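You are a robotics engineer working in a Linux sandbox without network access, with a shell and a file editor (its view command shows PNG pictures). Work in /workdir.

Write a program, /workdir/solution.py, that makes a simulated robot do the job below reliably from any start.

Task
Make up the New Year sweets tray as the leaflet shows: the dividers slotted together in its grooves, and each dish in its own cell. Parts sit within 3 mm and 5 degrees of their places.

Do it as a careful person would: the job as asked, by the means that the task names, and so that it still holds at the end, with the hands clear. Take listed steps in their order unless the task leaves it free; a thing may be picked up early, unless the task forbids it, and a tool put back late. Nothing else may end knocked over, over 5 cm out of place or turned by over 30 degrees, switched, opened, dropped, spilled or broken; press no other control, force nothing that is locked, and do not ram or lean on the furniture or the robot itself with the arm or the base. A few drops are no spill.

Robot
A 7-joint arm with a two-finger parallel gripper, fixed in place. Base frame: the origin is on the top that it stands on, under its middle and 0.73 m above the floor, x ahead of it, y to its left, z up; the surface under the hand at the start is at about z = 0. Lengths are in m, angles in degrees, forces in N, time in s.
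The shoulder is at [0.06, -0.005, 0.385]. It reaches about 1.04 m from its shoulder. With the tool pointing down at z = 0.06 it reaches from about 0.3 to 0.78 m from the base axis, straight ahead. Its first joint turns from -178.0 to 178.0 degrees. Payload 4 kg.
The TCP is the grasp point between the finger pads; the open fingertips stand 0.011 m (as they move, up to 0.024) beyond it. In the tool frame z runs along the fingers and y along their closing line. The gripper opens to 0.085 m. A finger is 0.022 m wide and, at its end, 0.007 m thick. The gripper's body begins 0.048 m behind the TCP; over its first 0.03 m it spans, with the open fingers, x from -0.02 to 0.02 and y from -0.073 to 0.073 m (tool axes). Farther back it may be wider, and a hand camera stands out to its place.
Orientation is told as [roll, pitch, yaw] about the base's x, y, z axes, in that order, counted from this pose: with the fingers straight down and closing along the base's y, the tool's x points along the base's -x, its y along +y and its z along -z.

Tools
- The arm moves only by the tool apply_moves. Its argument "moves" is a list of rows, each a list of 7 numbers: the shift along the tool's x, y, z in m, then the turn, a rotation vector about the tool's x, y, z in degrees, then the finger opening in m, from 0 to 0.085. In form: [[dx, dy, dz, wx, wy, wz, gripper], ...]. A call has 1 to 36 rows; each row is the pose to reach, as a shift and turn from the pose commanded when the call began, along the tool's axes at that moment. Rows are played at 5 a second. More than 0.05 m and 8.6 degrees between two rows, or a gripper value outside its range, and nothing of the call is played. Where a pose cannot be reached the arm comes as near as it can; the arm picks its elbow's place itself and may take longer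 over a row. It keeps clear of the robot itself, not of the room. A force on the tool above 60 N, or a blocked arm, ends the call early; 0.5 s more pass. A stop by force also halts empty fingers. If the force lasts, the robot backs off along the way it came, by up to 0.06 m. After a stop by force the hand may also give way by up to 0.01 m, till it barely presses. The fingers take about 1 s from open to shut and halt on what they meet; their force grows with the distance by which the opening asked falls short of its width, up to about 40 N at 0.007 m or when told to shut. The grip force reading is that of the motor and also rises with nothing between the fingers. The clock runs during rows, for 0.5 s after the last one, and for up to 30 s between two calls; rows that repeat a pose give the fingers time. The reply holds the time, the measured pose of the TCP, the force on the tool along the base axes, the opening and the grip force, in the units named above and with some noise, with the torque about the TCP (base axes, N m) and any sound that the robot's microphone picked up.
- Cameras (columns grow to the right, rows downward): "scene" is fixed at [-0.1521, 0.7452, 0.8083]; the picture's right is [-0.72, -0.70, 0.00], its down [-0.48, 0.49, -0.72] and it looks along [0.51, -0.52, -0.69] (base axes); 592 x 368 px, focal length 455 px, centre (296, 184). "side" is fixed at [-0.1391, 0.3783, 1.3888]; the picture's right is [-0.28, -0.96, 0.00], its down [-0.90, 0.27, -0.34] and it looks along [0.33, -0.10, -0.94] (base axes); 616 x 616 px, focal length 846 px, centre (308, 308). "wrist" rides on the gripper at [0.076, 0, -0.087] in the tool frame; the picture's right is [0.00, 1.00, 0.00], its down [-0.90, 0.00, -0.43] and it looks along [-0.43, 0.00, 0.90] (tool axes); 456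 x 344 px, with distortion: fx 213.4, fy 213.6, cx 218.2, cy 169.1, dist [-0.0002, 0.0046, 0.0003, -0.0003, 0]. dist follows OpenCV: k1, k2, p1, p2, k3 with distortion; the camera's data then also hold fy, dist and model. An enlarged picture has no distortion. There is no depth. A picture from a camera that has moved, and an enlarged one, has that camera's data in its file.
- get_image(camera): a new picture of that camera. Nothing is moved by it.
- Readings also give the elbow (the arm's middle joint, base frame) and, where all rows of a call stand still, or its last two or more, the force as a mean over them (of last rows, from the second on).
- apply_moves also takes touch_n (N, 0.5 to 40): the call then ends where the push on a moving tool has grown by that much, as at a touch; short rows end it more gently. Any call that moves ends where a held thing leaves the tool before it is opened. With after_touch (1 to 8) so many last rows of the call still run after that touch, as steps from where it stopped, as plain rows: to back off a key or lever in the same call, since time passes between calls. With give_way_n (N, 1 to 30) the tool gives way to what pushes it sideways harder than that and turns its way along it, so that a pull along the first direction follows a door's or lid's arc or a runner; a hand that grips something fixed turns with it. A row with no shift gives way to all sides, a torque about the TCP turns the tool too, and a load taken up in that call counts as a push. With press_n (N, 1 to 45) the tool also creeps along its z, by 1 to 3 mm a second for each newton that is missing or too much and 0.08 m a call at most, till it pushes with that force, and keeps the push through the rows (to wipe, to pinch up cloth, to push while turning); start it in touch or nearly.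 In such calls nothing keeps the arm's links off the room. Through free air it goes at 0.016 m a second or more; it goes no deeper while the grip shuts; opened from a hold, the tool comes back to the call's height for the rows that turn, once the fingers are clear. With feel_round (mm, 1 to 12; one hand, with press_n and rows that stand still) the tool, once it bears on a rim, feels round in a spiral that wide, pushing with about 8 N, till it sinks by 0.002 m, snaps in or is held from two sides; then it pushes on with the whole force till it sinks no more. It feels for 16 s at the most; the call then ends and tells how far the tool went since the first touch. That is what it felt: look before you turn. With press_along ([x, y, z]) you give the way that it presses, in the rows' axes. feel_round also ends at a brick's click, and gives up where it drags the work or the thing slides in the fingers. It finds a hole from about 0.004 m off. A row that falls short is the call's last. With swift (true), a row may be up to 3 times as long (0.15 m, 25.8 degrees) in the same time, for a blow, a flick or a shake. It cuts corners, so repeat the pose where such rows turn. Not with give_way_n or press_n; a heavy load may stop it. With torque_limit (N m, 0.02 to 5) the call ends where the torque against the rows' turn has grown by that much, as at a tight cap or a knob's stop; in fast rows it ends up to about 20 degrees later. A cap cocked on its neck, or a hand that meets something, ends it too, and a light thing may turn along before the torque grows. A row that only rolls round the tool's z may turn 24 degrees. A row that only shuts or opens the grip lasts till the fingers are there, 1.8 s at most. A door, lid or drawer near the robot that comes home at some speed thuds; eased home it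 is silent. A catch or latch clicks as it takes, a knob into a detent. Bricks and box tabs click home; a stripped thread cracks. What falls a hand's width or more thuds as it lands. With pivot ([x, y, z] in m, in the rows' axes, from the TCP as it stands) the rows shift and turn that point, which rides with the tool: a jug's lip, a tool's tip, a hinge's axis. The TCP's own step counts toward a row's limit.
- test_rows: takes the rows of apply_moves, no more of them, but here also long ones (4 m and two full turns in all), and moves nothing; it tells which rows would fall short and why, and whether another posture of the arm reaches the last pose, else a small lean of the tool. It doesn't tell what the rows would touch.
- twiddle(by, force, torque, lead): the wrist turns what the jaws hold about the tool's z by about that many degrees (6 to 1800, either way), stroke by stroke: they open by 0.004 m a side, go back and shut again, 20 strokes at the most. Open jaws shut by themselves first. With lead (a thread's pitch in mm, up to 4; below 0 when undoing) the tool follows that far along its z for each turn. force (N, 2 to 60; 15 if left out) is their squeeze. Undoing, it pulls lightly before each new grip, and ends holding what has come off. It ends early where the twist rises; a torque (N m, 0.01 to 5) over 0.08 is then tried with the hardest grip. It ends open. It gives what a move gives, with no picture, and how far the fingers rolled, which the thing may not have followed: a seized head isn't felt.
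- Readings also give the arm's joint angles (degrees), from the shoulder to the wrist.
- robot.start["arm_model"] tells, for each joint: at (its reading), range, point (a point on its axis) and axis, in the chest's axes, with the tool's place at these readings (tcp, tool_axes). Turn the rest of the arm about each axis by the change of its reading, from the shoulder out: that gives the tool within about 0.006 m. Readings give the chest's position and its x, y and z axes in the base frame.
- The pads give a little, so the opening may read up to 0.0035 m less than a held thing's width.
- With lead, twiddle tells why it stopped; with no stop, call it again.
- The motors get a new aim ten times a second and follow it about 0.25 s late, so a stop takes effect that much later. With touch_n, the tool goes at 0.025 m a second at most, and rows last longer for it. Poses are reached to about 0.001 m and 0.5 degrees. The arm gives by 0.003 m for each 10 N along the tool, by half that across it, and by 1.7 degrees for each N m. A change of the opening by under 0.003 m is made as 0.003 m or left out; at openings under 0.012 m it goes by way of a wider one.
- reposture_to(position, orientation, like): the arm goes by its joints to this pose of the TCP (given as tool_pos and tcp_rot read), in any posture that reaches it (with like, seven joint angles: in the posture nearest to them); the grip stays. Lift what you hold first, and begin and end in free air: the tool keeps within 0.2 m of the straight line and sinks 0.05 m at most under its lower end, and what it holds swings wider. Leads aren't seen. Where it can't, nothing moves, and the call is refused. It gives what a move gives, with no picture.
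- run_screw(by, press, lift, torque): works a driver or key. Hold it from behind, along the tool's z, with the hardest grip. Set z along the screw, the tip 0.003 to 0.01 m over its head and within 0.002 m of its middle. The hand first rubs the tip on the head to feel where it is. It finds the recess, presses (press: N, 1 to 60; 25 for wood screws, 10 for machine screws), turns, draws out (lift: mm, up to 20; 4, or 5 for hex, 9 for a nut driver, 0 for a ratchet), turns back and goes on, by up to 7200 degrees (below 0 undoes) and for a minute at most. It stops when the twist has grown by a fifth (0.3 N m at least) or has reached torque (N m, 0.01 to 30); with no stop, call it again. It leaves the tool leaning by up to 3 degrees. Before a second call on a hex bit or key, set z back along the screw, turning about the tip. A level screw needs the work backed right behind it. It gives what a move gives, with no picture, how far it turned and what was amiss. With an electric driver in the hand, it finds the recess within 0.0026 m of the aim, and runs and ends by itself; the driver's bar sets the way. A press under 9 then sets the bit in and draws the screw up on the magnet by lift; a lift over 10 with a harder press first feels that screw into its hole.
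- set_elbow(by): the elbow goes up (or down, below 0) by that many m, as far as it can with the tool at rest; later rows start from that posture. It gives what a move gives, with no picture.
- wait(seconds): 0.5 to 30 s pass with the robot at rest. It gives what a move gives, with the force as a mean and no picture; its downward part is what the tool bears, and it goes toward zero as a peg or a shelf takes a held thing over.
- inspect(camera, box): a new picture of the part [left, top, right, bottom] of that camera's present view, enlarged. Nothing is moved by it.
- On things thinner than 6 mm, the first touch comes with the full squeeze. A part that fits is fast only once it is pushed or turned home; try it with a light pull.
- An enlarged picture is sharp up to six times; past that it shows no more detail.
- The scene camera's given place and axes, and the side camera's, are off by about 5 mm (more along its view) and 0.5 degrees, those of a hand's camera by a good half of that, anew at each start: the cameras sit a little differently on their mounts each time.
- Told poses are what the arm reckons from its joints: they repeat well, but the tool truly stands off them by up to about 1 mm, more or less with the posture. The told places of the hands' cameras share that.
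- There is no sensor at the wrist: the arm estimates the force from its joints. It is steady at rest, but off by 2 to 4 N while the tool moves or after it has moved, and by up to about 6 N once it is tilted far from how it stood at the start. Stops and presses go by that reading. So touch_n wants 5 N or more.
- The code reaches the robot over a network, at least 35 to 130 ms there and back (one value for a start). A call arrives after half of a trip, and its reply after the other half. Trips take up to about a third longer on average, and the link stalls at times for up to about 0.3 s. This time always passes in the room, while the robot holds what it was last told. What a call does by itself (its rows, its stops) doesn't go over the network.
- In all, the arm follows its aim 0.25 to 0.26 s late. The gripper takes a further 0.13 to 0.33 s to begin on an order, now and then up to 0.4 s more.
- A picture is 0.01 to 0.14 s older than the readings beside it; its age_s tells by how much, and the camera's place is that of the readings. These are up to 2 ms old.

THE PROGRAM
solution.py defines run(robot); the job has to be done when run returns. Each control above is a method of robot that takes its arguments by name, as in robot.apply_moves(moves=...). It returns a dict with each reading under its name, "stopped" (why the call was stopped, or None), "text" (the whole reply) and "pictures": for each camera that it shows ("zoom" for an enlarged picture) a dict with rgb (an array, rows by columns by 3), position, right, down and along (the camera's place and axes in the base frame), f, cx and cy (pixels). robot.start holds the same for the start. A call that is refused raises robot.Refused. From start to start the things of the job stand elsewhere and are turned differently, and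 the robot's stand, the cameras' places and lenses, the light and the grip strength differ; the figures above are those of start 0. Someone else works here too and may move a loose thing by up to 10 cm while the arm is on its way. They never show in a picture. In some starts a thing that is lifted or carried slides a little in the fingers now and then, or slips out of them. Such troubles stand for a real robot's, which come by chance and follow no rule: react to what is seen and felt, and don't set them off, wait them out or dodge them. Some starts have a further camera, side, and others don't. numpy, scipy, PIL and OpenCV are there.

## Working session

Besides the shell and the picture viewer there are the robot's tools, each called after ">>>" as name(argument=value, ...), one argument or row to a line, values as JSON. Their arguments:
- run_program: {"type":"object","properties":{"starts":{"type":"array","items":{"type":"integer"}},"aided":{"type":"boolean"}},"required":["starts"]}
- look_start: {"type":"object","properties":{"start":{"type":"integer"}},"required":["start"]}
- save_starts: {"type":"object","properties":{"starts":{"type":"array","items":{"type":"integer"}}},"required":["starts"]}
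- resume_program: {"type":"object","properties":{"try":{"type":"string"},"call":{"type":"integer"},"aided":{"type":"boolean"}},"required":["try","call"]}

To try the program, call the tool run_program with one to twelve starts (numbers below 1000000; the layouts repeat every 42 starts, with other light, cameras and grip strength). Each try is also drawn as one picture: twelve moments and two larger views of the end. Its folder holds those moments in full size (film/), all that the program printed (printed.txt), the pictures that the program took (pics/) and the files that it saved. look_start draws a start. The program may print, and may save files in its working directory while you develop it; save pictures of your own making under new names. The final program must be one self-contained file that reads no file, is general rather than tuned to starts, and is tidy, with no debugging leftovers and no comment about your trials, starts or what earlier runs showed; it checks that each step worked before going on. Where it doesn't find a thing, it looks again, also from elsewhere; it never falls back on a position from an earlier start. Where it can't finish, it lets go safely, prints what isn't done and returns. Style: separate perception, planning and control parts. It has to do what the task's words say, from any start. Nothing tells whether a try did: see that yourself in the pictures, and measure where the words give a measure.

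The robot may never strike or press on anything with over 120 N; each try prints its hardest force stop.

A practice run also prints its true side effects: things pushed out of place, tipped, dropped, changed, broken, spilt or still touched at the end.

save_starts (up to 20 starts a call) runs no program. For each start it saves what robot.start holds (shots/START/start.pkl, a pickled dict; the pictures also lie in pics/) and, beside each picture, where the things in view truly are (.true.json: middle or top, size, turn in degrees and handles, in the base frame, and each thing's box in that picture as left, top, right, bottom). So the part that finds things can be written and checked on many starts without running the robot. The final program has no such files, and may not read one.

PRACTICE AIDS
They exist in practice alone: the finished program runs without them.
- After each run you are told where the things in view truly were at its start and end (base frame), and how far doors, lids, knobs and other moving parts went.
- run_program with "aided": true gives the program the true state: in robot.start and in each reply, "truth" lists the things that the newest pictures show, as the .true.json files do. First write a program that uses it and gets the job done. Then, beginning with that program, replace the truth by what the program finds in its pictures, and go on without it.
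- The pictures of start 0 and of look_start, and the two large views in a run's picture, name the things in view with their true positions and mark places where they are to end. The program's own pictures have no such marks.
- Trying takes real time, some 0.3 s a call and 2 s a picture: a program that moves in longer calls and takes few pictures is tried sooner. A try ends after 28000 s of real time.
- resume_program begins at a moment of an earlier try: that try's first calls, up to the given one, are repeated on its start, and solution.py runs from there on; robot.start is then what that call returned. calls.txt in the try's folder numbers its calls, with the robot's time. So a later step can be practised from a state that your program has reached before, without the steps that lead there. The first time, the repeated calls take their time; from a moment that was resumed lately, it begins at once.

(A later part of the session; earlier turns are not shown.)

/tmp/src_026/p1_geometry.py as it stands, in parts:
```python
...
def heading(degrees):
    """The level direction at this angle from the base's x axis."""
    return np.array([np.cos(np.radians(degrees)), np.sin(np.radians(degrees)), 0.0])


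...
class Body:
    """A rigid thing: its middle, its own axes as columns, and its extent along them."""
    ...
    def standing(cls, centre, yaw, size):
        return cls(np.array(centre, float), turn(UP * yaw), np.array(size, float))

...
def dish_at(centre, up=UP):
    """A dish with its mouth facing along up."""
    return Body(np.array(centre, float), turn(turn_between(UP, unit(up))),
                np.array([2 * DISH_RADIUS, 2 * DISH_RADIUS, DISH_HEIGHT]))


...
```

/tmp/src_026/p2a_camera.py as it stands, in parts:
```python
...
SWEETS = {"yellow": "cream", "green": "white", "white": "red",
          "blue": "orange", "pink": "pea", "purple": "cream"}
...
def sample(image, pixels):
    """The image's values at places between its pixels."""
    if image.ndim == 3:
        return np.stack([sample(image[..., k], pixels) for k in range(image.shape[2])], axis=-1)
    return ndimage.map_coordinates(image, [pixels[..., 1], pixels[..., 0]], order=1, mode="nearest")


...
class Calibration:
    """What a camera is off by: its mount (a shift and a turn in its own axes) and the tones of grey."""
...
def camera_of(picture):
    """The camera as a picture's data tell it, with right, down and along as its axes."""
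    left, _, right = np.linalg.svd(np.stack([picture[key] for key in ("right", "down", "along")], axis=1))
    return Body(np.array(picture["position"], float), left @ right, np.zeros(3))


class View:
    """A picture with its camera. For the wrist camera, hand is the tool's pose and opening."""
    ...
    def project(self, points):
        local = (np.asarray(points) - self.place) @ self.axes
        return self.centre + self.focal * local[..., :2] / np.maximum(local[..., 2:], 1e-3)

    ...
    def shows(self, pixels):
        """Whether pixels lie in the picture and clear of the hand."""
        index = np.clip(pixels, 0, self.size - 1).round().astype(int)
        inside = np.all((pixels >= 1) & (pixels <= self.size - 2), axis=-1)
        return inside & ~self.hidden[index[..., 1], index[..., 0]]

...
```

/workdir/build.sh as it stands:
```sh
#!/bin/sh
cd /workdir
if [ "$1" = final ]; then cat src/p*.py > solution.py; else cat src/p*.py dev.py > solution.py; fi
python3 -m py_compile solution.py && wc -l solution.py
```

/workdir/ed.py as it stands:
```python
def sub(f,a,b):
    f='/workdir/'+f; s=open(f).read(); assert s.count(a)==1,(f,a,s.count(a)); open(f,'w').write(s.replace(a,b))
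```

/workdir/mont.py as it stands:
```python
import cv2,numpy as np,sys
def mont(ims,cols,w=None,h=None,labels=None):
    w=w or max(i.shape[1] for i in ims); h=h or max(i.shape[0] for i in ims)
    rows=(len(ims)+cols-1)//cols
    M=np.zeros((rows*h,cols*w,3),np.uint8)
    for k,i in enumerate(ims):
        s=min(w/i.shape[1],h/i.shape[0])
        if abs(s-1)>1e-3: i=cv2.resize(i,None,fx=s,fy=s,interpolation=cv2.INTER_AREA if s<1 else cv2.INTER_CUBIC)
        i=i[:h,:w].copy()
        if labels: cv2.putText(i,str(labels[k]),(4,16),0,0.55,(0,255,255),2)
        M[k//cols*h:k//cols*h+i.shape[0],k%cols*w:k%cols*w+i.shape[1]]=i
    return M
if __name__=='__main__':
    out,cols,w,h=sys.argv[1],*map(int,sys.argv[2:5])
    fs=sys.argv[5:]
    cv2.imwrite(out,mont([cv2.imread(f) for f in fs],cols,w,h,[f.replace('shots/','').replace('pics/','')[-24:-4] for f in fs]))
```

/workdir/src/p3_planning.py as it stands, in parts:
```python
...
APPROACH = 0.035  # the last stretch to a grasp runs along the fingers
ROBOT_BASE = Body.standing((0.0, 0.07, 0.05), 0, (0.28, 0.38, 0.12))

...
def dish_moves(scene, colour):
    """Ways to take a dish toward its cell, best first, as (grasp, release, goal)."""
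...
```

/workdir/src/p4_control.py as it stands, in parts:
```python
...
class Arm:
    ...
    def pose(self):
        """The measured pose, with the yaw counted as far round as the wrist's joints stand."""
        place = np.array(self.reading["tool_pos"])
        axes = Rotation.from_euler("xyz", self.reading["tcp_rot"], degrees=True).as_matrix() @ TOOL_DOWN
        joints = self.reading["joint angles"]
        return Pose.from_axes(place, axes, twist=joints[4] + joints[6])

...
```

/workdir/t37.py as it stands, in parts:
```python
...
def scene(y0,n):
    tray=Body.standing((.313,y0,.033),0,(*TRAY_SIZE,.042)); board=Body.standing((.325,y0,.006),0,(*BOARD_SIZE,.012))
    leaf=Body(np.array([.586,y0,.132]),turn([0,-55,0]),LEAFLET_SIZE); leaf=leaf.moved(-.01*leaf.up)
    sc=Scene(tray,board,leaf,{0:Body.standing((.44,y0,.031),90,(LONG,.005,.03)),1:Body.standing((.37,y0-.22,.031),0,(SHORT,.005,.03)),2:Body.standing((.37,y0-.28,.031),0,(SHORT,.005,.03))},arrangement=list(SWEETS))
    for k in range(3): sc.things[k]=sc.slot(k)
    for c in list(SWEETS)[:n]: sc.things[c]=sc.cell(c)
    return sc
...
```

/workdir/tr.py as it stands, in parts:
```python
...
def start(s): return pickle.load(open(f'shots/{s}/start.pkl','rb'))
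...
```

View /workdir/start0/pics/000_side.png

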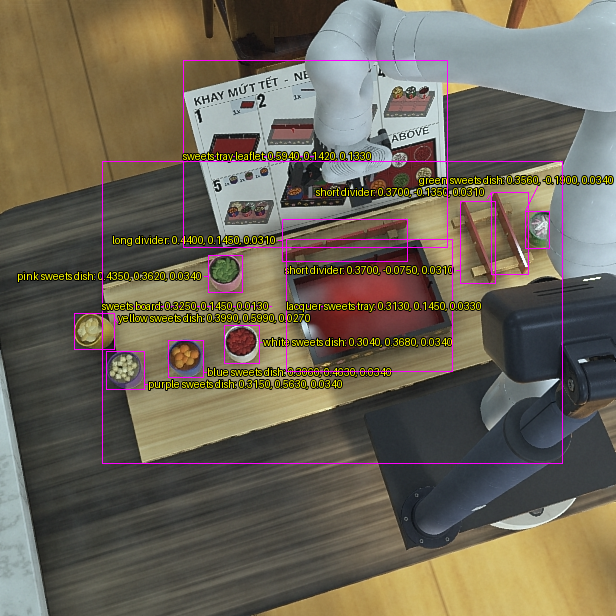

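```bash
cd /workdir && cat t44.py; cat t46.py; cat lib.py | head -80; ls runs; ls runs/027* | head -30
```

```text
"""lying dishes all over the board: first move"""
from lib import *
from t37 import scene
rng=np.random.default_rng(5); out=[]
for k in range(40):
    y0=rng.choice([.145,.245,.345]); sc=scene(y0,k%6); c=list(SWEETS)[k%6]
    x,y=rng.uniform(.2,.44),y0+rng.uniform(.17,.52); on=abs(y-y0)<.43
    sc.things[c]=dish_at((x,y,.028+.012*on),heading(rng.uniform(0,360)))
    m=next(dish_moves(sc,c),None)
    out.append('-' if m is None else '%s%.0f/%.0f'%('B' if m[2].tilt<1 else 'U' if m[2].tilt>170 else 'E' if m[0].width<.05 else 'L',m[0].pose.tilt,m[1].pose.tilt))
print(' '.join(out))
from lib import *
ims=[]
for name in ('027_start6','027_start0','027_start7','027_start2'):
  r=Run(name)
  if name.endswith('7'): r.calls[266:266]=[('x',{},{})]*2
  vs=[r.view(n) for n,(nm,k,o) in enumerate(r.calls) if nm=='inspect' and k['box'][2]-k['box'][0]>440 and o['hand'][0][0]<.36 and o['hand'][0][1]<.35]
  for h in (.03,):
    g=np.stack(np.meshgrid(np.arange(.25,-.15,-.00125),np.arange(.35,-.2,-.00125),indexing='ij'),-1); P=np.dstack([g,np.full(g.shape[:2],h)])
    best=np.zeros(g.shape[:2]); im=np.zeros(g.shape[:2]+(3,))
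    for v in vs:
        px=v.project(P); w=v.shows(px)*unit(v.place-P)[...,2]*(((P-v.place)@v.axes[:,2])>.02); m=w>best; best[m]=w[m]; im[m]=sample(v.rgb,px)[m]
    im=np.ascontiguousarray((255*(im/255)**.6)[...,::-1].astype(np.uint8))
    for x in (0,.1): cv2.line(im,(0,int((.25-x)/.00125)),(440,int((.25-x)/.00125)),(0,255,255),1)
    for y in (-.1,0,.1,.2): cv2.line(im,(int((.35-y)/.00125),0),(int((.35-y)/.00125),320),(0,255,255),1)
    ims.append(im)
cv2.imwrite('v/a.png',mont(ims,2))
import glob,pickle,time,sys
exec(''.join(open(f).read() for f in sorted(glob.glob('/workdir/src/p*.py'))))
from mont import mont
import tr
np.set_printoptions(precision=2,suppress=True,linewidth=200)
def hand_of(place,rot,w): return (Pose.from_axes(np.array(place),Rotation.from_euler('xyz',rot,degrees=True).as_matrix()@TOOL_DOWN),w)
def draw(view,items,scale=1):
    im=np.ascontiguousarray(view.rgb[...,::-1].astype(np.uint8)); im[view.hidden]=im[view.hidden]//2+np.uint8([60,0,0])
    if scale!=1: im=cv2.resize(im,None,fx=scale,fy=scale,interpolation=cv2.INTER_CUBIC)
    for pts,col in items:
        for q in pts: cv2.circle(im,tuple(int(v) for v in (q+.5)*scale),1,col,-1)
    return im
class Run:
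    def __init__(s,name):
        s.name=name; s.dir=(glob.glob(f'/workdir/runs/{name}')+sorted(glob.glob(f'/workdir/runs/{name}*')))[0]; d=pickle.load(open(s.dir+'/calls.pkl','rb')); s.calls=d['calls']; s.cal=Calibration(*d['cal']) if d['cal'] else Calibration()
        def un(x):
            if isinstance(x,tuple) and x and isinstance(x[0],str) and x[0]=='Body': return Body(*x[1:])
            if isinstance(x,dict): return {k:un(v) for k,v in x.items()}
            if isinstance(x,list): return [un(v) for v in x]
            return x
        s.fits=un(d['fits'])
    def view(s,n):
        o=s.calls[n][2]; p=dict(o['pictures']['zoom']); p['rgb']=cv2.imdecode(p['rgb'],1); h=o['hand']
        pose=Pose(*h[:3]); st=s.calls[0][2]; v=View(p,camera_of(st['pictures']['wrist']).carried(hand_of(st['tool_pos'],st['tcp_rot'],0)[0],pose) if int(s.dir.split('runs/')[1][:3])>20 else camera_of(p),s.cal,(pose,h[3])); v.call=n; return v
    def truth(s,n): return s.calls[n][2].get('truth') or []
def overlay(v,body,contours,span=.001,scale=2):
    it=[]
    for c in contours(body,v):
        if len(c.points): it+=[(v.project(body.to_base(c.points)),(255,0,0)),(Outline(v,body,c,span).edges,(0,255,0))]
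    return draw(v,it,scale)
def drops(pat='019'):
    for d in sorted(glob.glob(f'/workdir/runs/{pat}_*'),key=lambda d:(d.split('_')[0],int(d.split('start')[1]))):
        r=Run(d.split('/')[-1])
        for f in r.fits:
            if f[0]=='drop':
                _,number,mode,last,ns,tray,board,leaflet,berths,things=f
                if leaflet.size[2]<.015: leaflet=Body(leaflet.centre-.01*leaflet.up,leaflet.axes,LEAFLET_SIZE)
                sc=Scene(tray,board,leaflet,berths,things)
                T=[t for n in ns for t in r.truth(n) if 'divider' in t['name'] and abs(t['size'][0]-last.size[0])<.01]
                yield r,number,last,ns,sc,T
004_start4
005_start4
006_start4
007_start0
007_start2
007_start23
007_start33
007_start35
007_start7
008_start4
009_start4
010_start3
010_start4
011_start3
011_start4
012_start0
013_start0
014_start3
015_start3
016_start3
016_start4
017_start33
017_start4
018_start0
018_start1
018_start10
018_start11
018_start12
018_start13
018_start2
018_start5
018_start6
018_start7
018_start8
018_start9
019_start0
019_start1
019_start12
019_start2
019_start23
019_start24
019_start3
019_start5
019_start6
019_start7
019_start8
019_start9
020_start0
020_start1
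020_start10
020_start11
020_start13
020_start23
020_start24
020_start27
020_start29
020_start4
021_start0
021_start13
021_start23
021_start24
021_start37
021_start8
022_start43
022_start45
022_start48
022_start54
022_start57
022_start65
023_start14
023_start15
023_start16
023_start17
023_start18
023_start19
023_start20
023_start21
023_start22
023_start25
024_start1
024_start12
024_start14
024_start16
024_start23
024_start3
024_start43
024_start6
024_start7
024_start9
025_start0
025_start1
025_start10
025_start2
025_start3
025_start4
025_start7
025_start9
026_start1
026_start10
026_start11
026_start12
026_start3
026_start5
026_start6
026_start8
027_start0
027_start11
027_start2
027_start4
027_start43
027_start6
027_start7
027_start9
runs/027_start0:
calls.pkl
calls.txt
film
film.png
log.txt
pics
printed.txt
solution.py

runs/027_start11:
calls.pkl
calls.txt
film
film.png
log.txt
pics
printed.txt
solution.py

runs/027_start2:
calls.pkl
calls.txt
film
film.png
log.txt
pics
printed.txt
solution.py
```

```bash
cd /workdir && cat > t47.py <<'E'
from lib import *
ims=[]
for st in (0,1,2,3,5,6,8,9,10,12):
    s=pickle.load(open(f'shots/{st}/start.pkl','rb'))
    if 'side' not in s['pictures']: continue
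    p=s['pictures']['side']; v=View(p,camera_of(p),Calibration())
    g=np.stack(np.meshgrid(np.arange(.25,-.15,-.00125),np.arange(.35,-.2,-.00125),indexing='ij'),-1); P=np.dstack([g,np.zeros(g.shape[:2])])
    im=sample(v.rgb,v.project(P))*v.shows(v.project(P))[...,None]
    im=np.ascontiguousarray((255*(im/255)**.6)[...,::-1].astype(np.uint8))
    for x in (0,.1): cv2.line(im,(0,int((.25-x)/.00125)),(440,int((.25-x)/.00125)),(0,255,255),1)
    for y in (-.1,0,.1,.2): cv2.line(im,(int((.35-y)/.00125),0),(int((.35-y)/.00125),320),(0,255,255),1)
    ims.append(im); print(st, s['arm_model'][0] if isinstance(s['arm_model'],list) else str(s['arm_model'])[:200])
cv2.imwrite('v/a.png',mont(ims[:6],3))
E
python3 t47.py; python3 ev2.py 027 | tail -50 | cut -c1-220
```

```text
0 {'at': [-2.47, 25.03, -37.73, 104.36, 18.17, 56.65, 137.29], 'range': [[-175.0, 175.0], [-126.0, 126.0], [-175.0, 175.0], [2.0, 145.0], [-175.0, 175.0], [-117.0, 117.0], [-175.0, 175.0]], 'point': [[0
1 {'at': [29.93, 24.11, 52.15, 96.6, -20.14, 69.23, -152.96], 'range': [[-175.0, 175.0], [-126.0, 126.0], [-175.0, 175.0], [2.0, 145.0], [-175.0, 175.0], [-117.0, 117.0], [-175.0, 175.0]], 'point': [[0.
2 {'at': [-24.08, 36.88, -59.58, 89.03, 32.75, 73.09, 139.76], 'range': [[-175.0, 175.0], [-126.0, 126.0], [-175.0, 175.0], [2.0, 145.0], [-175.0, 175.0], [-117.0, 117.0], [-175.0, 175.0]], 'point': [[0
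3 {'at': [-5.14, 20.49, -43.47, 94.65, 15.0, 70.6, 138.5], 'range': [[-175.0, 175.0], [-126.0, 126.0], [-175.0, 175.0], [2.0, 145.0], [-175.0, 175.0], [-117.0, 117.0], [-175.0, 175.0]], 'point': [[0.06,
5 {'at': [44.45, 32.66, -3.09, 86.66, 1.89, 60.69, 131.94], 'range': [[-175.0, 175.0], [-126.0, 126.0], [-175.0, 175.0], [2.0, 145.0], [-175.0, 175.0], [-117.0, 117.0], [-175.0, 175.0]], 'point': [[0.06
6 {'at': [-31.48, 42.93, -56.65, 88.98, 37.65, 68.77, 147.83], 'range': [[-175.0, 175.0], [-126.0, 126.0], [-175.0, 175.0], [2.0, 145.0], [-175.0, 175.0], [-117.0, 117.0], [-175.0, 175.0]], 'point': [[0
8 {'at': [-14.06, 36.46, -43.9, 93.39, 27.91, 61.64, 142.18], 'range': [[-175.0, 175.0], [-126.0, 126.0], [-175.0, 175.0], [2.0, 145.0], [-175.0, 175.0], [-117.0, 117.0], [-175.0, 175.0]], 'point': [[0.
9 {'at': [39.6, 29.14, -8.24, 80.2, 4.22, 70.96, 131.76], 'range': [[-175.0, 175.0], [-126.0, 126.0], [-175.0, 175.0], [2.0, 145.0], [-175.0, 175.0], [-117.0, 117.0], [-175.0, 175.0]], 'point': [[0.06, 
10 {'at': [50.67, 32.92, -9.74, 83.18, 5.85, 64.39, 118.6], 'range': [[-175.0, 175.0], [-126.0, 126.0], [-175.0, 175.0], [2.0, 145.0], [-175.0, 175.0], [-117.0, 117.0], [-175.0, 175.0]], 'point': [[0.06,
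12 {'at': [-19.82, 21.28, -47.36, 94.9, 16.29, 70.99, 149.13], 'range': [[-175.0, 175.0], [-126.0, 126.0], [-175.0, 175.0], [2.0, 145.0], [-175.0, 175.0], [-117.0, 117.0], [-175.0, 175.0]], 'point': [[0.
027_start0
    white [347,219,90] - SURVE .73/2mm/1v0 .65/1mm/0v0 LET_G .69/1mm/0v0
    blue [206,377,34]t180 - SURVE .94/2mm/174v180 .95/2mm/172v180 "it isn't where it" SURVE .50/7mm/4v180 .94/1mm/168v180 "it isn't where it" SURVE .58/7mm/4v180 .97/2mm/177v180 LET_G .97/1mm/90v89 LET_G .71/1mm/0v0 LET_
    pink [374,293,34] .60/1mm/0v0 LET_G .48/1mm/0v0
    purple [136,-92,27]t89 - SURVE .86/1mm/90v89 .78/1mm/90v89 "there is no way t" .78/1mm/90v89 "there is no way t" .77/1mm/90v89 "there is no way t" .77/1mm/90v89 "there is no way t" .77/1mm/90v89 "there is no way t"
027_start2
    yellow [247,536,40]t89 - SURVE .98/1mm/165v89 .92/1mm/90v89 LET_G .99/0mm/90v89 LET_G .76/0mm/0v0 LET_G .76/0mm/0v0
    green [344,208,52]t89 - SURVE .79/0mm/90v89 .98/0mm/90v89 LET_G .99/1mm/90v89 LET_G .76/0mm/0v0 LET_G .74/1mm/0v0
    white [277,291,54]t49 - SURVE .82/1mm/48v49 .79/0mm/49v49 LET_G .74/0mm/0v0
    blue [343,500,40]t89 - SURVE .96/1mm/90v89 .96/0mm/90v89 LET_G .63/0mm/0v0 LET_G .69/0mm/0v0
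    pink [281,607,40]t89 - SURVE .92/1mm/90v89 .89/0mm/90v89 LET_G .94/1mm/90v89 LET_G .74/0mm/0v0 LET_G .64/0mm/0v0
    purple [72,879,28]t89 - SURVE .54/41mm/118v89 .00/1mm/90v89 "it didn't come up" PUT_B "the way was block" LET_G .78/1mm/0v0 LET_G .74/0mm/0v0 LET_G .77/0mm/0v0
027_start4
    yellow [347,318,46] .75/1mm/0v0 LET_G .77/0mm/0v0
    green [352,158,51]t89 - SURVE .96/5mm/152v89 .98/1mm/90v89 LET_G .99/1mm/90v89 LET_G .76/1mm/0v0 LET_G .76/1mm/0v0
    white [340,232,90] .70/1mm/0v0 "it slipped out of" .73/2mm/48v48 LET_G .75/1mm/0v0 LET_G .68/1mm/0v0
    blue [266,436,40]t89 .92/2mm/90v89 "it slipped out of" - SURVE .66/6mm/12v180 .94/1mm/180v180 LET_G .94/1mm/90v89 LET_G .66/1mm/0v0 LET_G .64/1mm/0v0
    pink [268,252,46] .57/1mm/0v0 LET_G .68/1mm/0v0
    purple [273,328,90] .76/1mm/0v0 LET_G .77/1mm/0v0
027_start6
    yellow [331,635,40]t89 - SURVE .99/0mm/90v89 .98/0mm/90v89 LET_G .76/0mm/0v0 LET_G .76/0mm/0v0
    green [390,190,34] .71/0mm/0v0 LET_G .72/0mm/0v0
    white [288,337,51]t89 - SURVE .82/10mm/112v89 .88/1mm/90v89 LET_G .96/1mm/90v89 LET_G .78/0mm/0v0 LET_G .74/0mm/0v0
    blue [268,407,51]t89 .92/1mm/90v89 LET_G .97/0mm/90v89 LET_G .63/0mm/0v0 LET_G .62/0mm/0v0
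    pink [117,210,28]t89 - SURVE .73/3mm/36v89 .60/0mm/90v89 "there is no way t" .59/0mm/90v89 "there is no way t" .57/0mm/90v89 "there is no way t" .58/0mm/90v89 "there is no way t" .55/0mm/90v89 "there is no way t"
027_start7
    yellow [370,358,40]t89 .96/0mm/90v89 LET_G .98/0mm/90v89 LET_G .76/1mm/0v0 LET_G .76/0mm/0v0
    green [348,133,51]t89 .93/1mm/90v89 LET_G .94/1mm/90v89 LET_G "the way was block" "the robot refused" .75/0mm/0v0 "the robot refused" "the way was block" .75/1mm/0v0 LET_G .69/1mm/0v0
    white [350,240,90]t7 - SURVE .52/475mm/45v0 - "the white dish wa" - SURVE .51/46mm/177v0 - "the white dish wa" - SURVE .66/346mm/132v0 "the way was block" - "the white dish wa" "the way was block" - SURVE .47/496mm/1
027_start9
    yellow [356,315,52]t89 .99/0mm/90v89 LET_G .99/1mm/90v89 LET_G .76/0mm/0v0 LET_G .76/0mm/0v0
    green [339,177,51]t89 .91/1mm/90v89 LET_G .96/1mm/90v89 LET_G .76/0mm/0v0 LET_G .71/0mm/0v0
    white [271,252,51]t89 - SURVE .90/14mm/110v89 .89/1mm/90v89 LET_G .92/0mm/90v89 LET_G "the way was block" .78/0mm/0v0 LET_G .69/0mm/0v0
    blue [282,307,51]t89 .91/1mm/90v89 LET_G .94/1mm/90v89 LET_G .71/0mm/0v0 LET_G .74/0mm/0v0
    purple [306,290,84]t50 .81/0mm/50v50 LET_G .74/0mm/0v0
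027_start11
    white [370,201,90] .70/1mm/1v0 LET_G .73/0mm/0v0
    blue [252,398,34]t180 - SURVE .97/0mm/165v180 .96/4mm/176v180 LET_G .94/1mm/90v89 LET_G "the way was block" .65/1mm/0v0 LET_G .70/1mm/0v0
    pink [353,247,90] - SURVE .71/2mm/1v0 .67/0mm/0v0 LET_G .70/0mm/0v0
    purple [311,237,89]t89 .93/1mm/90v89 LET_G .73/0mm/0v0 LET_G .77/0mm/0v0
027_start43
    yellow [352,316,46] .75/0mm/0v0 LET_G .76/0mm/0v0
    green [344,168,46] .71/0mm/0v0 LET_G .72/0mm/0v0
    white [367,266,90] - SURVE .75/4mm/6v0 .63/1mm/2v0 LET_G .73/1mm/0v0
    blue [279,457,34]t180 - SURVE .77/1mm/145v180 .90/3mm/170v180 "it slipped out of" .95/4mm/177v180 LET_G .84/1mm/90v89 LET_G .66/0mm/0v0 "it slipped out of" .67/0mm/0v0 LET_G .54/0mm/0v0
    purple [270,165,52]t89 .98/1mm/90v89 LET_G .95/1mm/90v89 LET_G .68/0mm/0v0 LET_G .72/1mm/0v0
```

View /workdir/v/a.png

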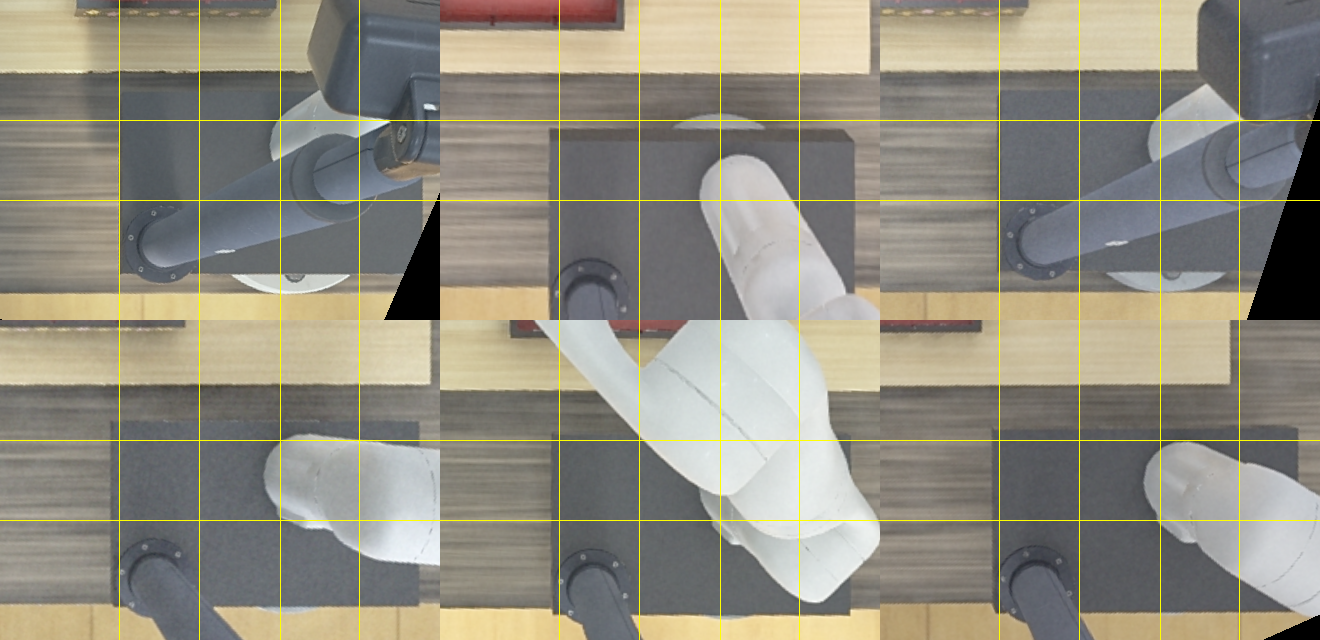

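```bash
cd /workdir && cat > t48.py <<'E'
from lib import *
# edges read off v/a.png (pixel in tile): front row, rear row, left col, right col
obs={0:(90,273,120,422),1:(141,None,110,415),2:(89,271,120,None),3:(101,286,111,419),5:(113,294,113,410),6:(109,292,113,418)}
cams={st:np.array(pickle.load(open(f'shots/{st}/start.pkl','rb'))['pictures']['side']['position']) for st in obs}
print(cams)
def res(v):
    h,f,r,l,g=v; out=[]
    for st,o in obs.items():
        c=cams[st]; k=c[2]/(c[2]-h)
        for val,tr_,ax,z in zip(o,(f,r,l,g),(0,0,1,1),(.25,.25,.35,.35)):
            if val is not None: out.append(c[ax]+k*(tr_-c[ax])-(z-val*.00125))
    return out
s=least_squares(res,[.1,.1,-.1,.2,-.15]); print(s.x.round(3).tolist(), np.round(s.fun,3).tolist())
E
python3 t48.py
```

```text
{0: array([-0.14,  0.38,  1.39]), 1: array([0.55, 0.26, 1.05]), 2: array([-0.16,  0.44,  1.43]), 3: array([0.15, 0.32, 1.09]), 5: array([0.29, 0.31, 1.46]), 6: array([0.25, 0.32, 1.14])}
[0.09, 0.121, -0.091, 0.216, -0.135] [0.001, 0.004, 0.005, 0.007, 0.007, -0.001, -0.003, 0.001, 0.003, 0.001, -0.005, -0.004, -0.005, -0.002, 0.001, 0.002, 0.001, -0.001, -0.004, -0.004, -0.002, -0.001]
```

```bash
cd /workdir && python3 - <<'E'
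from ed import sub
sub('src/p3_planning.py','ROBOT_BASE = Body.standing((0.0, 0.07, 0.05), 0, (0.28, 0.38, 0.12))','ROBOT_BASE = Body.standing((0.015, 0.04, 0.05), 0, (0.226, 0.37, 0.1))')
E
cat > t49.py <<'E'
from lib import *
from t37 import scene
for y0,c,p in ((.145,'purple',(.136,-.092,.028)),(.245,'pink',(.117,.21,.028)),(.245,'pink',(.137,.1,.028)),(.245,'pink',(.137,.0,.028)),(.245,'pink',(.1,.26,.028))):
  out=[]
  for hd in range(0,360,45):
    sc=scene(y0,list(SWEETS).index(c)); sc.things[c]=dish_at(p,heading(hd))
    m=next(dish_moves(sc,c),None)
    out.append('-' if m is None else '%s%.0f/%.0f'%('B' if m[2].tilt<1 else 'U' if m[2].tilt>170 else 'E' if m[0].width<.05 else 'L',m[0].pose.tilt,m[1].pose.tilt))
  print(p,' '.join(out))
E
time python3 t49.py
```

```text
Traceback (most recent call last):
  File "/workdir/t49.py", line 2, in <module>
    from t37 import scene
  File "/workdir/t37.py", line 3, in <module>
    rng=np.random.default_rng(int(sys.argv[1]))
                                  ~~~~~~~~^^^
IndexError: list index out of range

real	0m0.637s
user	0m0.699s
sys	0m0.039s
```

```bash
cd /workdir && time python3 t49.py 1
```

```text
(0.136, -0.092, 0.028) B45/45 - E30/0 - L29/25 - E30/0 -
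(0.117, 0.21, 0.028) - B56/35 - - - L47/45 - -
(0.137, 0.1, 0.028) B47/45 - E30/0 - L29/25 - E30/0 -
(0.137, 0.0, 0.028) B45/45 - E45/0 - L35/35 - E45/0 -
(0.1, 0.26, 0.028) E15/0 B35/55 B45/45 B45/45 E15/0 E45/0 L5/5 E45/0
real	0m49.926s
user	0m48.708s
sys	0m0.067s
```

```bash
cd /workdir && ./build.sh final && awk 'length>120{print FILENAME": "FNR}' solution.py; python3 - <<'E'
import ast,re,collections
src=open('/workdir/solution.py').read(); tree=ast.parse(src)
words=collections.Counter(re.findall(r'[A-Za-z_]\w*',src))
for n in ast.walk(tree):
    if isinstance(n,(ast.FunctionDef,ast.ClassDef)) and words[n.name]<2: print('unused def',n.name)
    if isinstance(n,ast.Name) and isinstance(n.ctx,ast.Store) and words[n.id]<2: print('unused name',n.id)
    if isinstance(n,ast.alias) and words[n.name.split('.')[-1] if not n.asname else n.asname]<2: print('unused import',n.name)
    if isinstance(n,ast.FunctionDef):
        loads={m.id for m in ast.walk(n) if isinstance(m,ast.Name) and isinstance(m.ctx,ast.Load)}
        for m in ast.walk(n):
            if isinstance(m,ast.Name) and isinstance(m.ctx,ast.Store) and m.id not in loads and m.id!='_': print('unused local',n.name,m.id)
            if isinstance(m,ast.arg) and m.arg not in loads and m.arg not in('self','cls','_'): print('unused arg',n.name,m.arg)
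E
grep -n -i -E "LOG|debug|trial|start [0-9]|truth|open\(" solution.py; cat dev.py; ./build.sh; rm -rf /tmp/src_028; cp -r src /tmp/src_028
```

```text
2080 solution.py
unused def run
293:def log_tones(rgb):
295:    logs = np.log(np.asarray(rgb, np.float32) + 8)
296:    return np.stack([logs[..., 0] - logs[..., 1], logs[..., 2] - logs[..., 1], logs.mean(axis=-1)], axis=-1)
365:        return log_tones(rgb) - self.calibration.grey
465:        return np.append(np.sign(off) * np.sqrt(np.log1p(off ** 2)), 0.5 * values)
594:    tones = np.concatenate([log_tones(sample(view.rgb, view.project(ring)[view.shows(view.project(ring))]))
716:        return log_tones(sample(view.rgb, view.project(leaflet.to_base(PANEL_PLACE + points))).mean(axis=-2))
861:        logs = cv2.GaussianBlur(np.log(view.rgb + 20), (0, 0), 0.7)
862:        down, right = np.gradient(logs, axis=(0, 1))
950:        tones = np.log(sample(view.rgb, view.project(divider.to_base(strips))) + 20).mean(axis=2)


# ---------------- dev wrapper (not part of the final program) ----------------
import pickle as _pk, time as _tm, builtins as _bi, traceback as _tb, sys as _sys
_log=[None]; _rec=[None]; _fits=[]
def LOG(*a):
    if _log[0]: _bi.print(*a,file=_log[0],flush=True)
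def _mm(v): return '['+' '.join('%.1f'%(x*1e3) for x in v)+']'
def _short(t): return f"{t['name'].split()[0][:5]}{np.round(np.array(t['centre'])*1e3).astype(int).tolist()}y{t['yaw']:.0f}".replace(' ','')+(f"t{t['tilt']}" if t['tilt'] else '')
class _Rec:
    def __init__(s,r):
        s._r=r; s.start=r.start; s.Refused=r.Refused; s.n=0; s.calls=[('start',{},r.start)]; s.seen={}; s.truth=r.start.get('truth')
        s._diff(r.start)
    def _diff(s,o):
        out=[]
        if o.get('truth'): o['truth']=[dict(dict(yaw=0,tilt=0),**t) for t in o['truth'] if 'centre' in t and any(w in t['name'] for w in('dish','divider','tray','board'))]
        for t in o.get('truth') or []:
            k=_short(t); old=s.seen.setdefault(t['name'],[])
            if k not in old[-2 if 'short' in t['name'] else -1:]: old.append(k); out.append(k)
        if o.get('truth'): s.truth=o['truth']
        return ' '.join(out)
    def __getattr__(s,name):
        def call(**k):
            s.n+=1
            try: o=getattr(s._r,name)(**k)
            except Exception as e:
                LOG(f'#{s.n}',name,'REFUSED',e); s.calls.append((name,k,{})); raise
            s.calls.append((name,k,o))
            if 'tool_pos' in o and name!='inspect':
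                extra=[l for l in o['text'].split('\n') if l.split(':')[0] not in('time','tool_pos','tcp_rot','wrist_force','mean force','wrist_torque','grip_width','gripper_force','joint angles','elbow','chest position','chest axes',"joints allow a turn about the tool's z of")]
                LOG(f"#{s.n} t{o['time']:.0f} n{len(k.get('moves',[]))}{'T' if 'touch_n' in k else ''}",_mm(o['tool_pos']),str(o['tcp_rot']).replace(' ',''),'F'+str(np.round(o['wrist_force']).astype(int).tolist()).replace(' ',''),'w%.1f/%.0f'%(o['grip_width']*1e3,o['gripper_force']),(o['stopped'] or '').replace('the force on the tool changed by as much as was asked; the commanded pose now lies on the row\'s line, as far along as the tool got','TOUCH'),*[e for e in extra if not e.startswith('stopped')],s._diff(o))
            else: LOG(f'#{s.n}',name[:4],o['text'][:150] if name=='test_rows' else '',s._diff(o))
            return o
        return call
def _vs(b):
    T=[t for t in (_rec[0].truth or []) if abs(max(t['size'])-max(b.size))<.004] if _rec[0] else []
    if not T: return ''
    t=min(T,key=lambda t:np.linalg.norm(b.centre-t['centre']))
    return 'err'+_mm(b.centre-t['centre'])+' true y%.0f t%s'%(t['yaw'],t['tilt'])
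def _body(b): return 'None' if b is None else _mm(b.centre)+' y%.2f t%.1f@%.0f '%(b.yaw,b.tilt,bearing(b.up))+_vs(b)
_fit_body=fit_body
def fit_body(views,body,contour,freedom,spans,frame=np.eye(3)):
    b,sh=_fit_body(views,body,contour,freedom,spans,frame)
    who=_sys._getframe(1).f_code.co_name; colour=contour.args[0] if hasattr(contour,'args') else contour.__name__
    if who not in('fit_dish','settled'):
        LOG('   fit',who,colour,'share %.2f'%sh,'d'+_mm((b.centre-body.centre)@frame),_body(b))
        _fits.append((who,[getattr(v,'call',None) for v in views],body,colour,freedom,spans,frame,b,sh))
    return b,sh
def _logged(name,owner=None,fmt=lambda r:r):
    f=getattr(owner,name) if owner else globals()[name]
    def g(*a,**k):
        r=f(*a,**k); LOG('   '+name,*[x for x in a if isinstance(x,(int,str))],fmt(r)); return r
    setattr(owner,name,g) if owner else globals().__setitem__(name,g)
_mm1=lambda r:'None' if r is None else '%.2f'%(r*1e3)
_logged('misfit',fmt=_mm1); _logged('read_leaflet'); _logged('calibrate',fmt=_body); _logged('spot_divider',fmt=_body)
SCORES=[]
_refine=refine_divider
def refine_divider(*a,**k):
    r=_refine(*a,**k); SCORES.append(r[0]); return r
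SCORES.append(0)
_logged('spot_fallen_divider',fmt=lambda b:'s%.2f '%max(SCORES[-8:])+_body(b)+(' roll%.0f'%b.roll if b else ''))
_off=Scene.offset
def _off2(s,n):
    r=_off(s,n)
    if _sys._getframe(1).f_code.co_name not in('<listcomp>',): LOG('   offset',n,_mm1(r))
    return r
Scene.offset=_off2
_spot_dishes=spot_dishes
def spot_dishes(views,allowed,support,known,roughly=False):
    r=_spot_dishes(views,allowed,support,known,roughly)
    for c in allowed: LOG('   spot',c,'c%.2f'%dish_scores(views,c,r[c].centre[None],r[c].up)[0] if c in r else '',_body(r.get(c)))
    _fits.append(('spot',[getattr(v,'call',None) for v in views],dict(r),list(allowed),list(known),support.__self__.tray,support.__self__.board))
    return r
_look=Eyes.look
def _look2(self,points=None):
    v=_look(self,points); v.call=_rec[0].n; _rec[0].calls[-1][2]['hand']=(v.hand[0].place,v.hand[0].yaw,v.hand[0].lean,v.hand[1]); _rec[0].cal=self.calibration; return v
Eyes.look=_look2
def _wrap(C,name):
    f=getattr(C,name)
    def g(self,*a,**k):
        LOG('>>',name,*[x for x in a if isinstance(x,(int,str))]); return f(self,*a,**k)
    setattr(C,name,g)
for _C in (Job,Scout,DividerFitter,DividerRescuer,DishSetter):
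    for _n in [n for n in vars(_C) if n[0]!='_' and n not in('view_from','views_round','views_all_round','can_take','find','tray_guesses','unplaced','persist') and callable(getattr(_C,n))]: _wrap(_C,_n)
for _n in ('take','let_go','put_back'): _wrap(Hand,_n)
_si=Setback.__init__
def _si2(self,*a): LOG('!! SETBACK',*a); Exception.__init__(self,*a)
Setback.__init__=_si2
_run=run
def _plain(x):
    if isinstance(x,Body): return ('Body',x.centre,x.axes,x.size)
    if isinstance(x,dict): return {k:_plain(v) for k,v in x.items()}
    if isinstance(x,(list,tuple)): return [_plain(v) for v in x]
    return x
def run(robot):
    _log[0]=open('log.txt','w'); rec=_rec[0]=_Rec(robot); t0=_tm.time(); c0=_tm.process_time(); del _fits[:]
    try: _run(rec)
    except Exception:
        LOG(_tb.format_exc()); raise
    finally:
        LOG('real %.0f cpu %.0f'%(_tm.time()-t0,_tm.process_time()-c0))
        for _,_,o in rec.calls:
            for p in o.get('pictures',{}).values(): p['rgb']=cv2.imencode('.png',p['rgb'])[1]
        cal=rec.__dict__.get('cal')
        _pk.dump(dict(calls=rec.calls,fits=_plain(_fits),cal=cal and (cal.mount,cal.grey)),open('calls.pkl','wb'))
2185 solution.py
```

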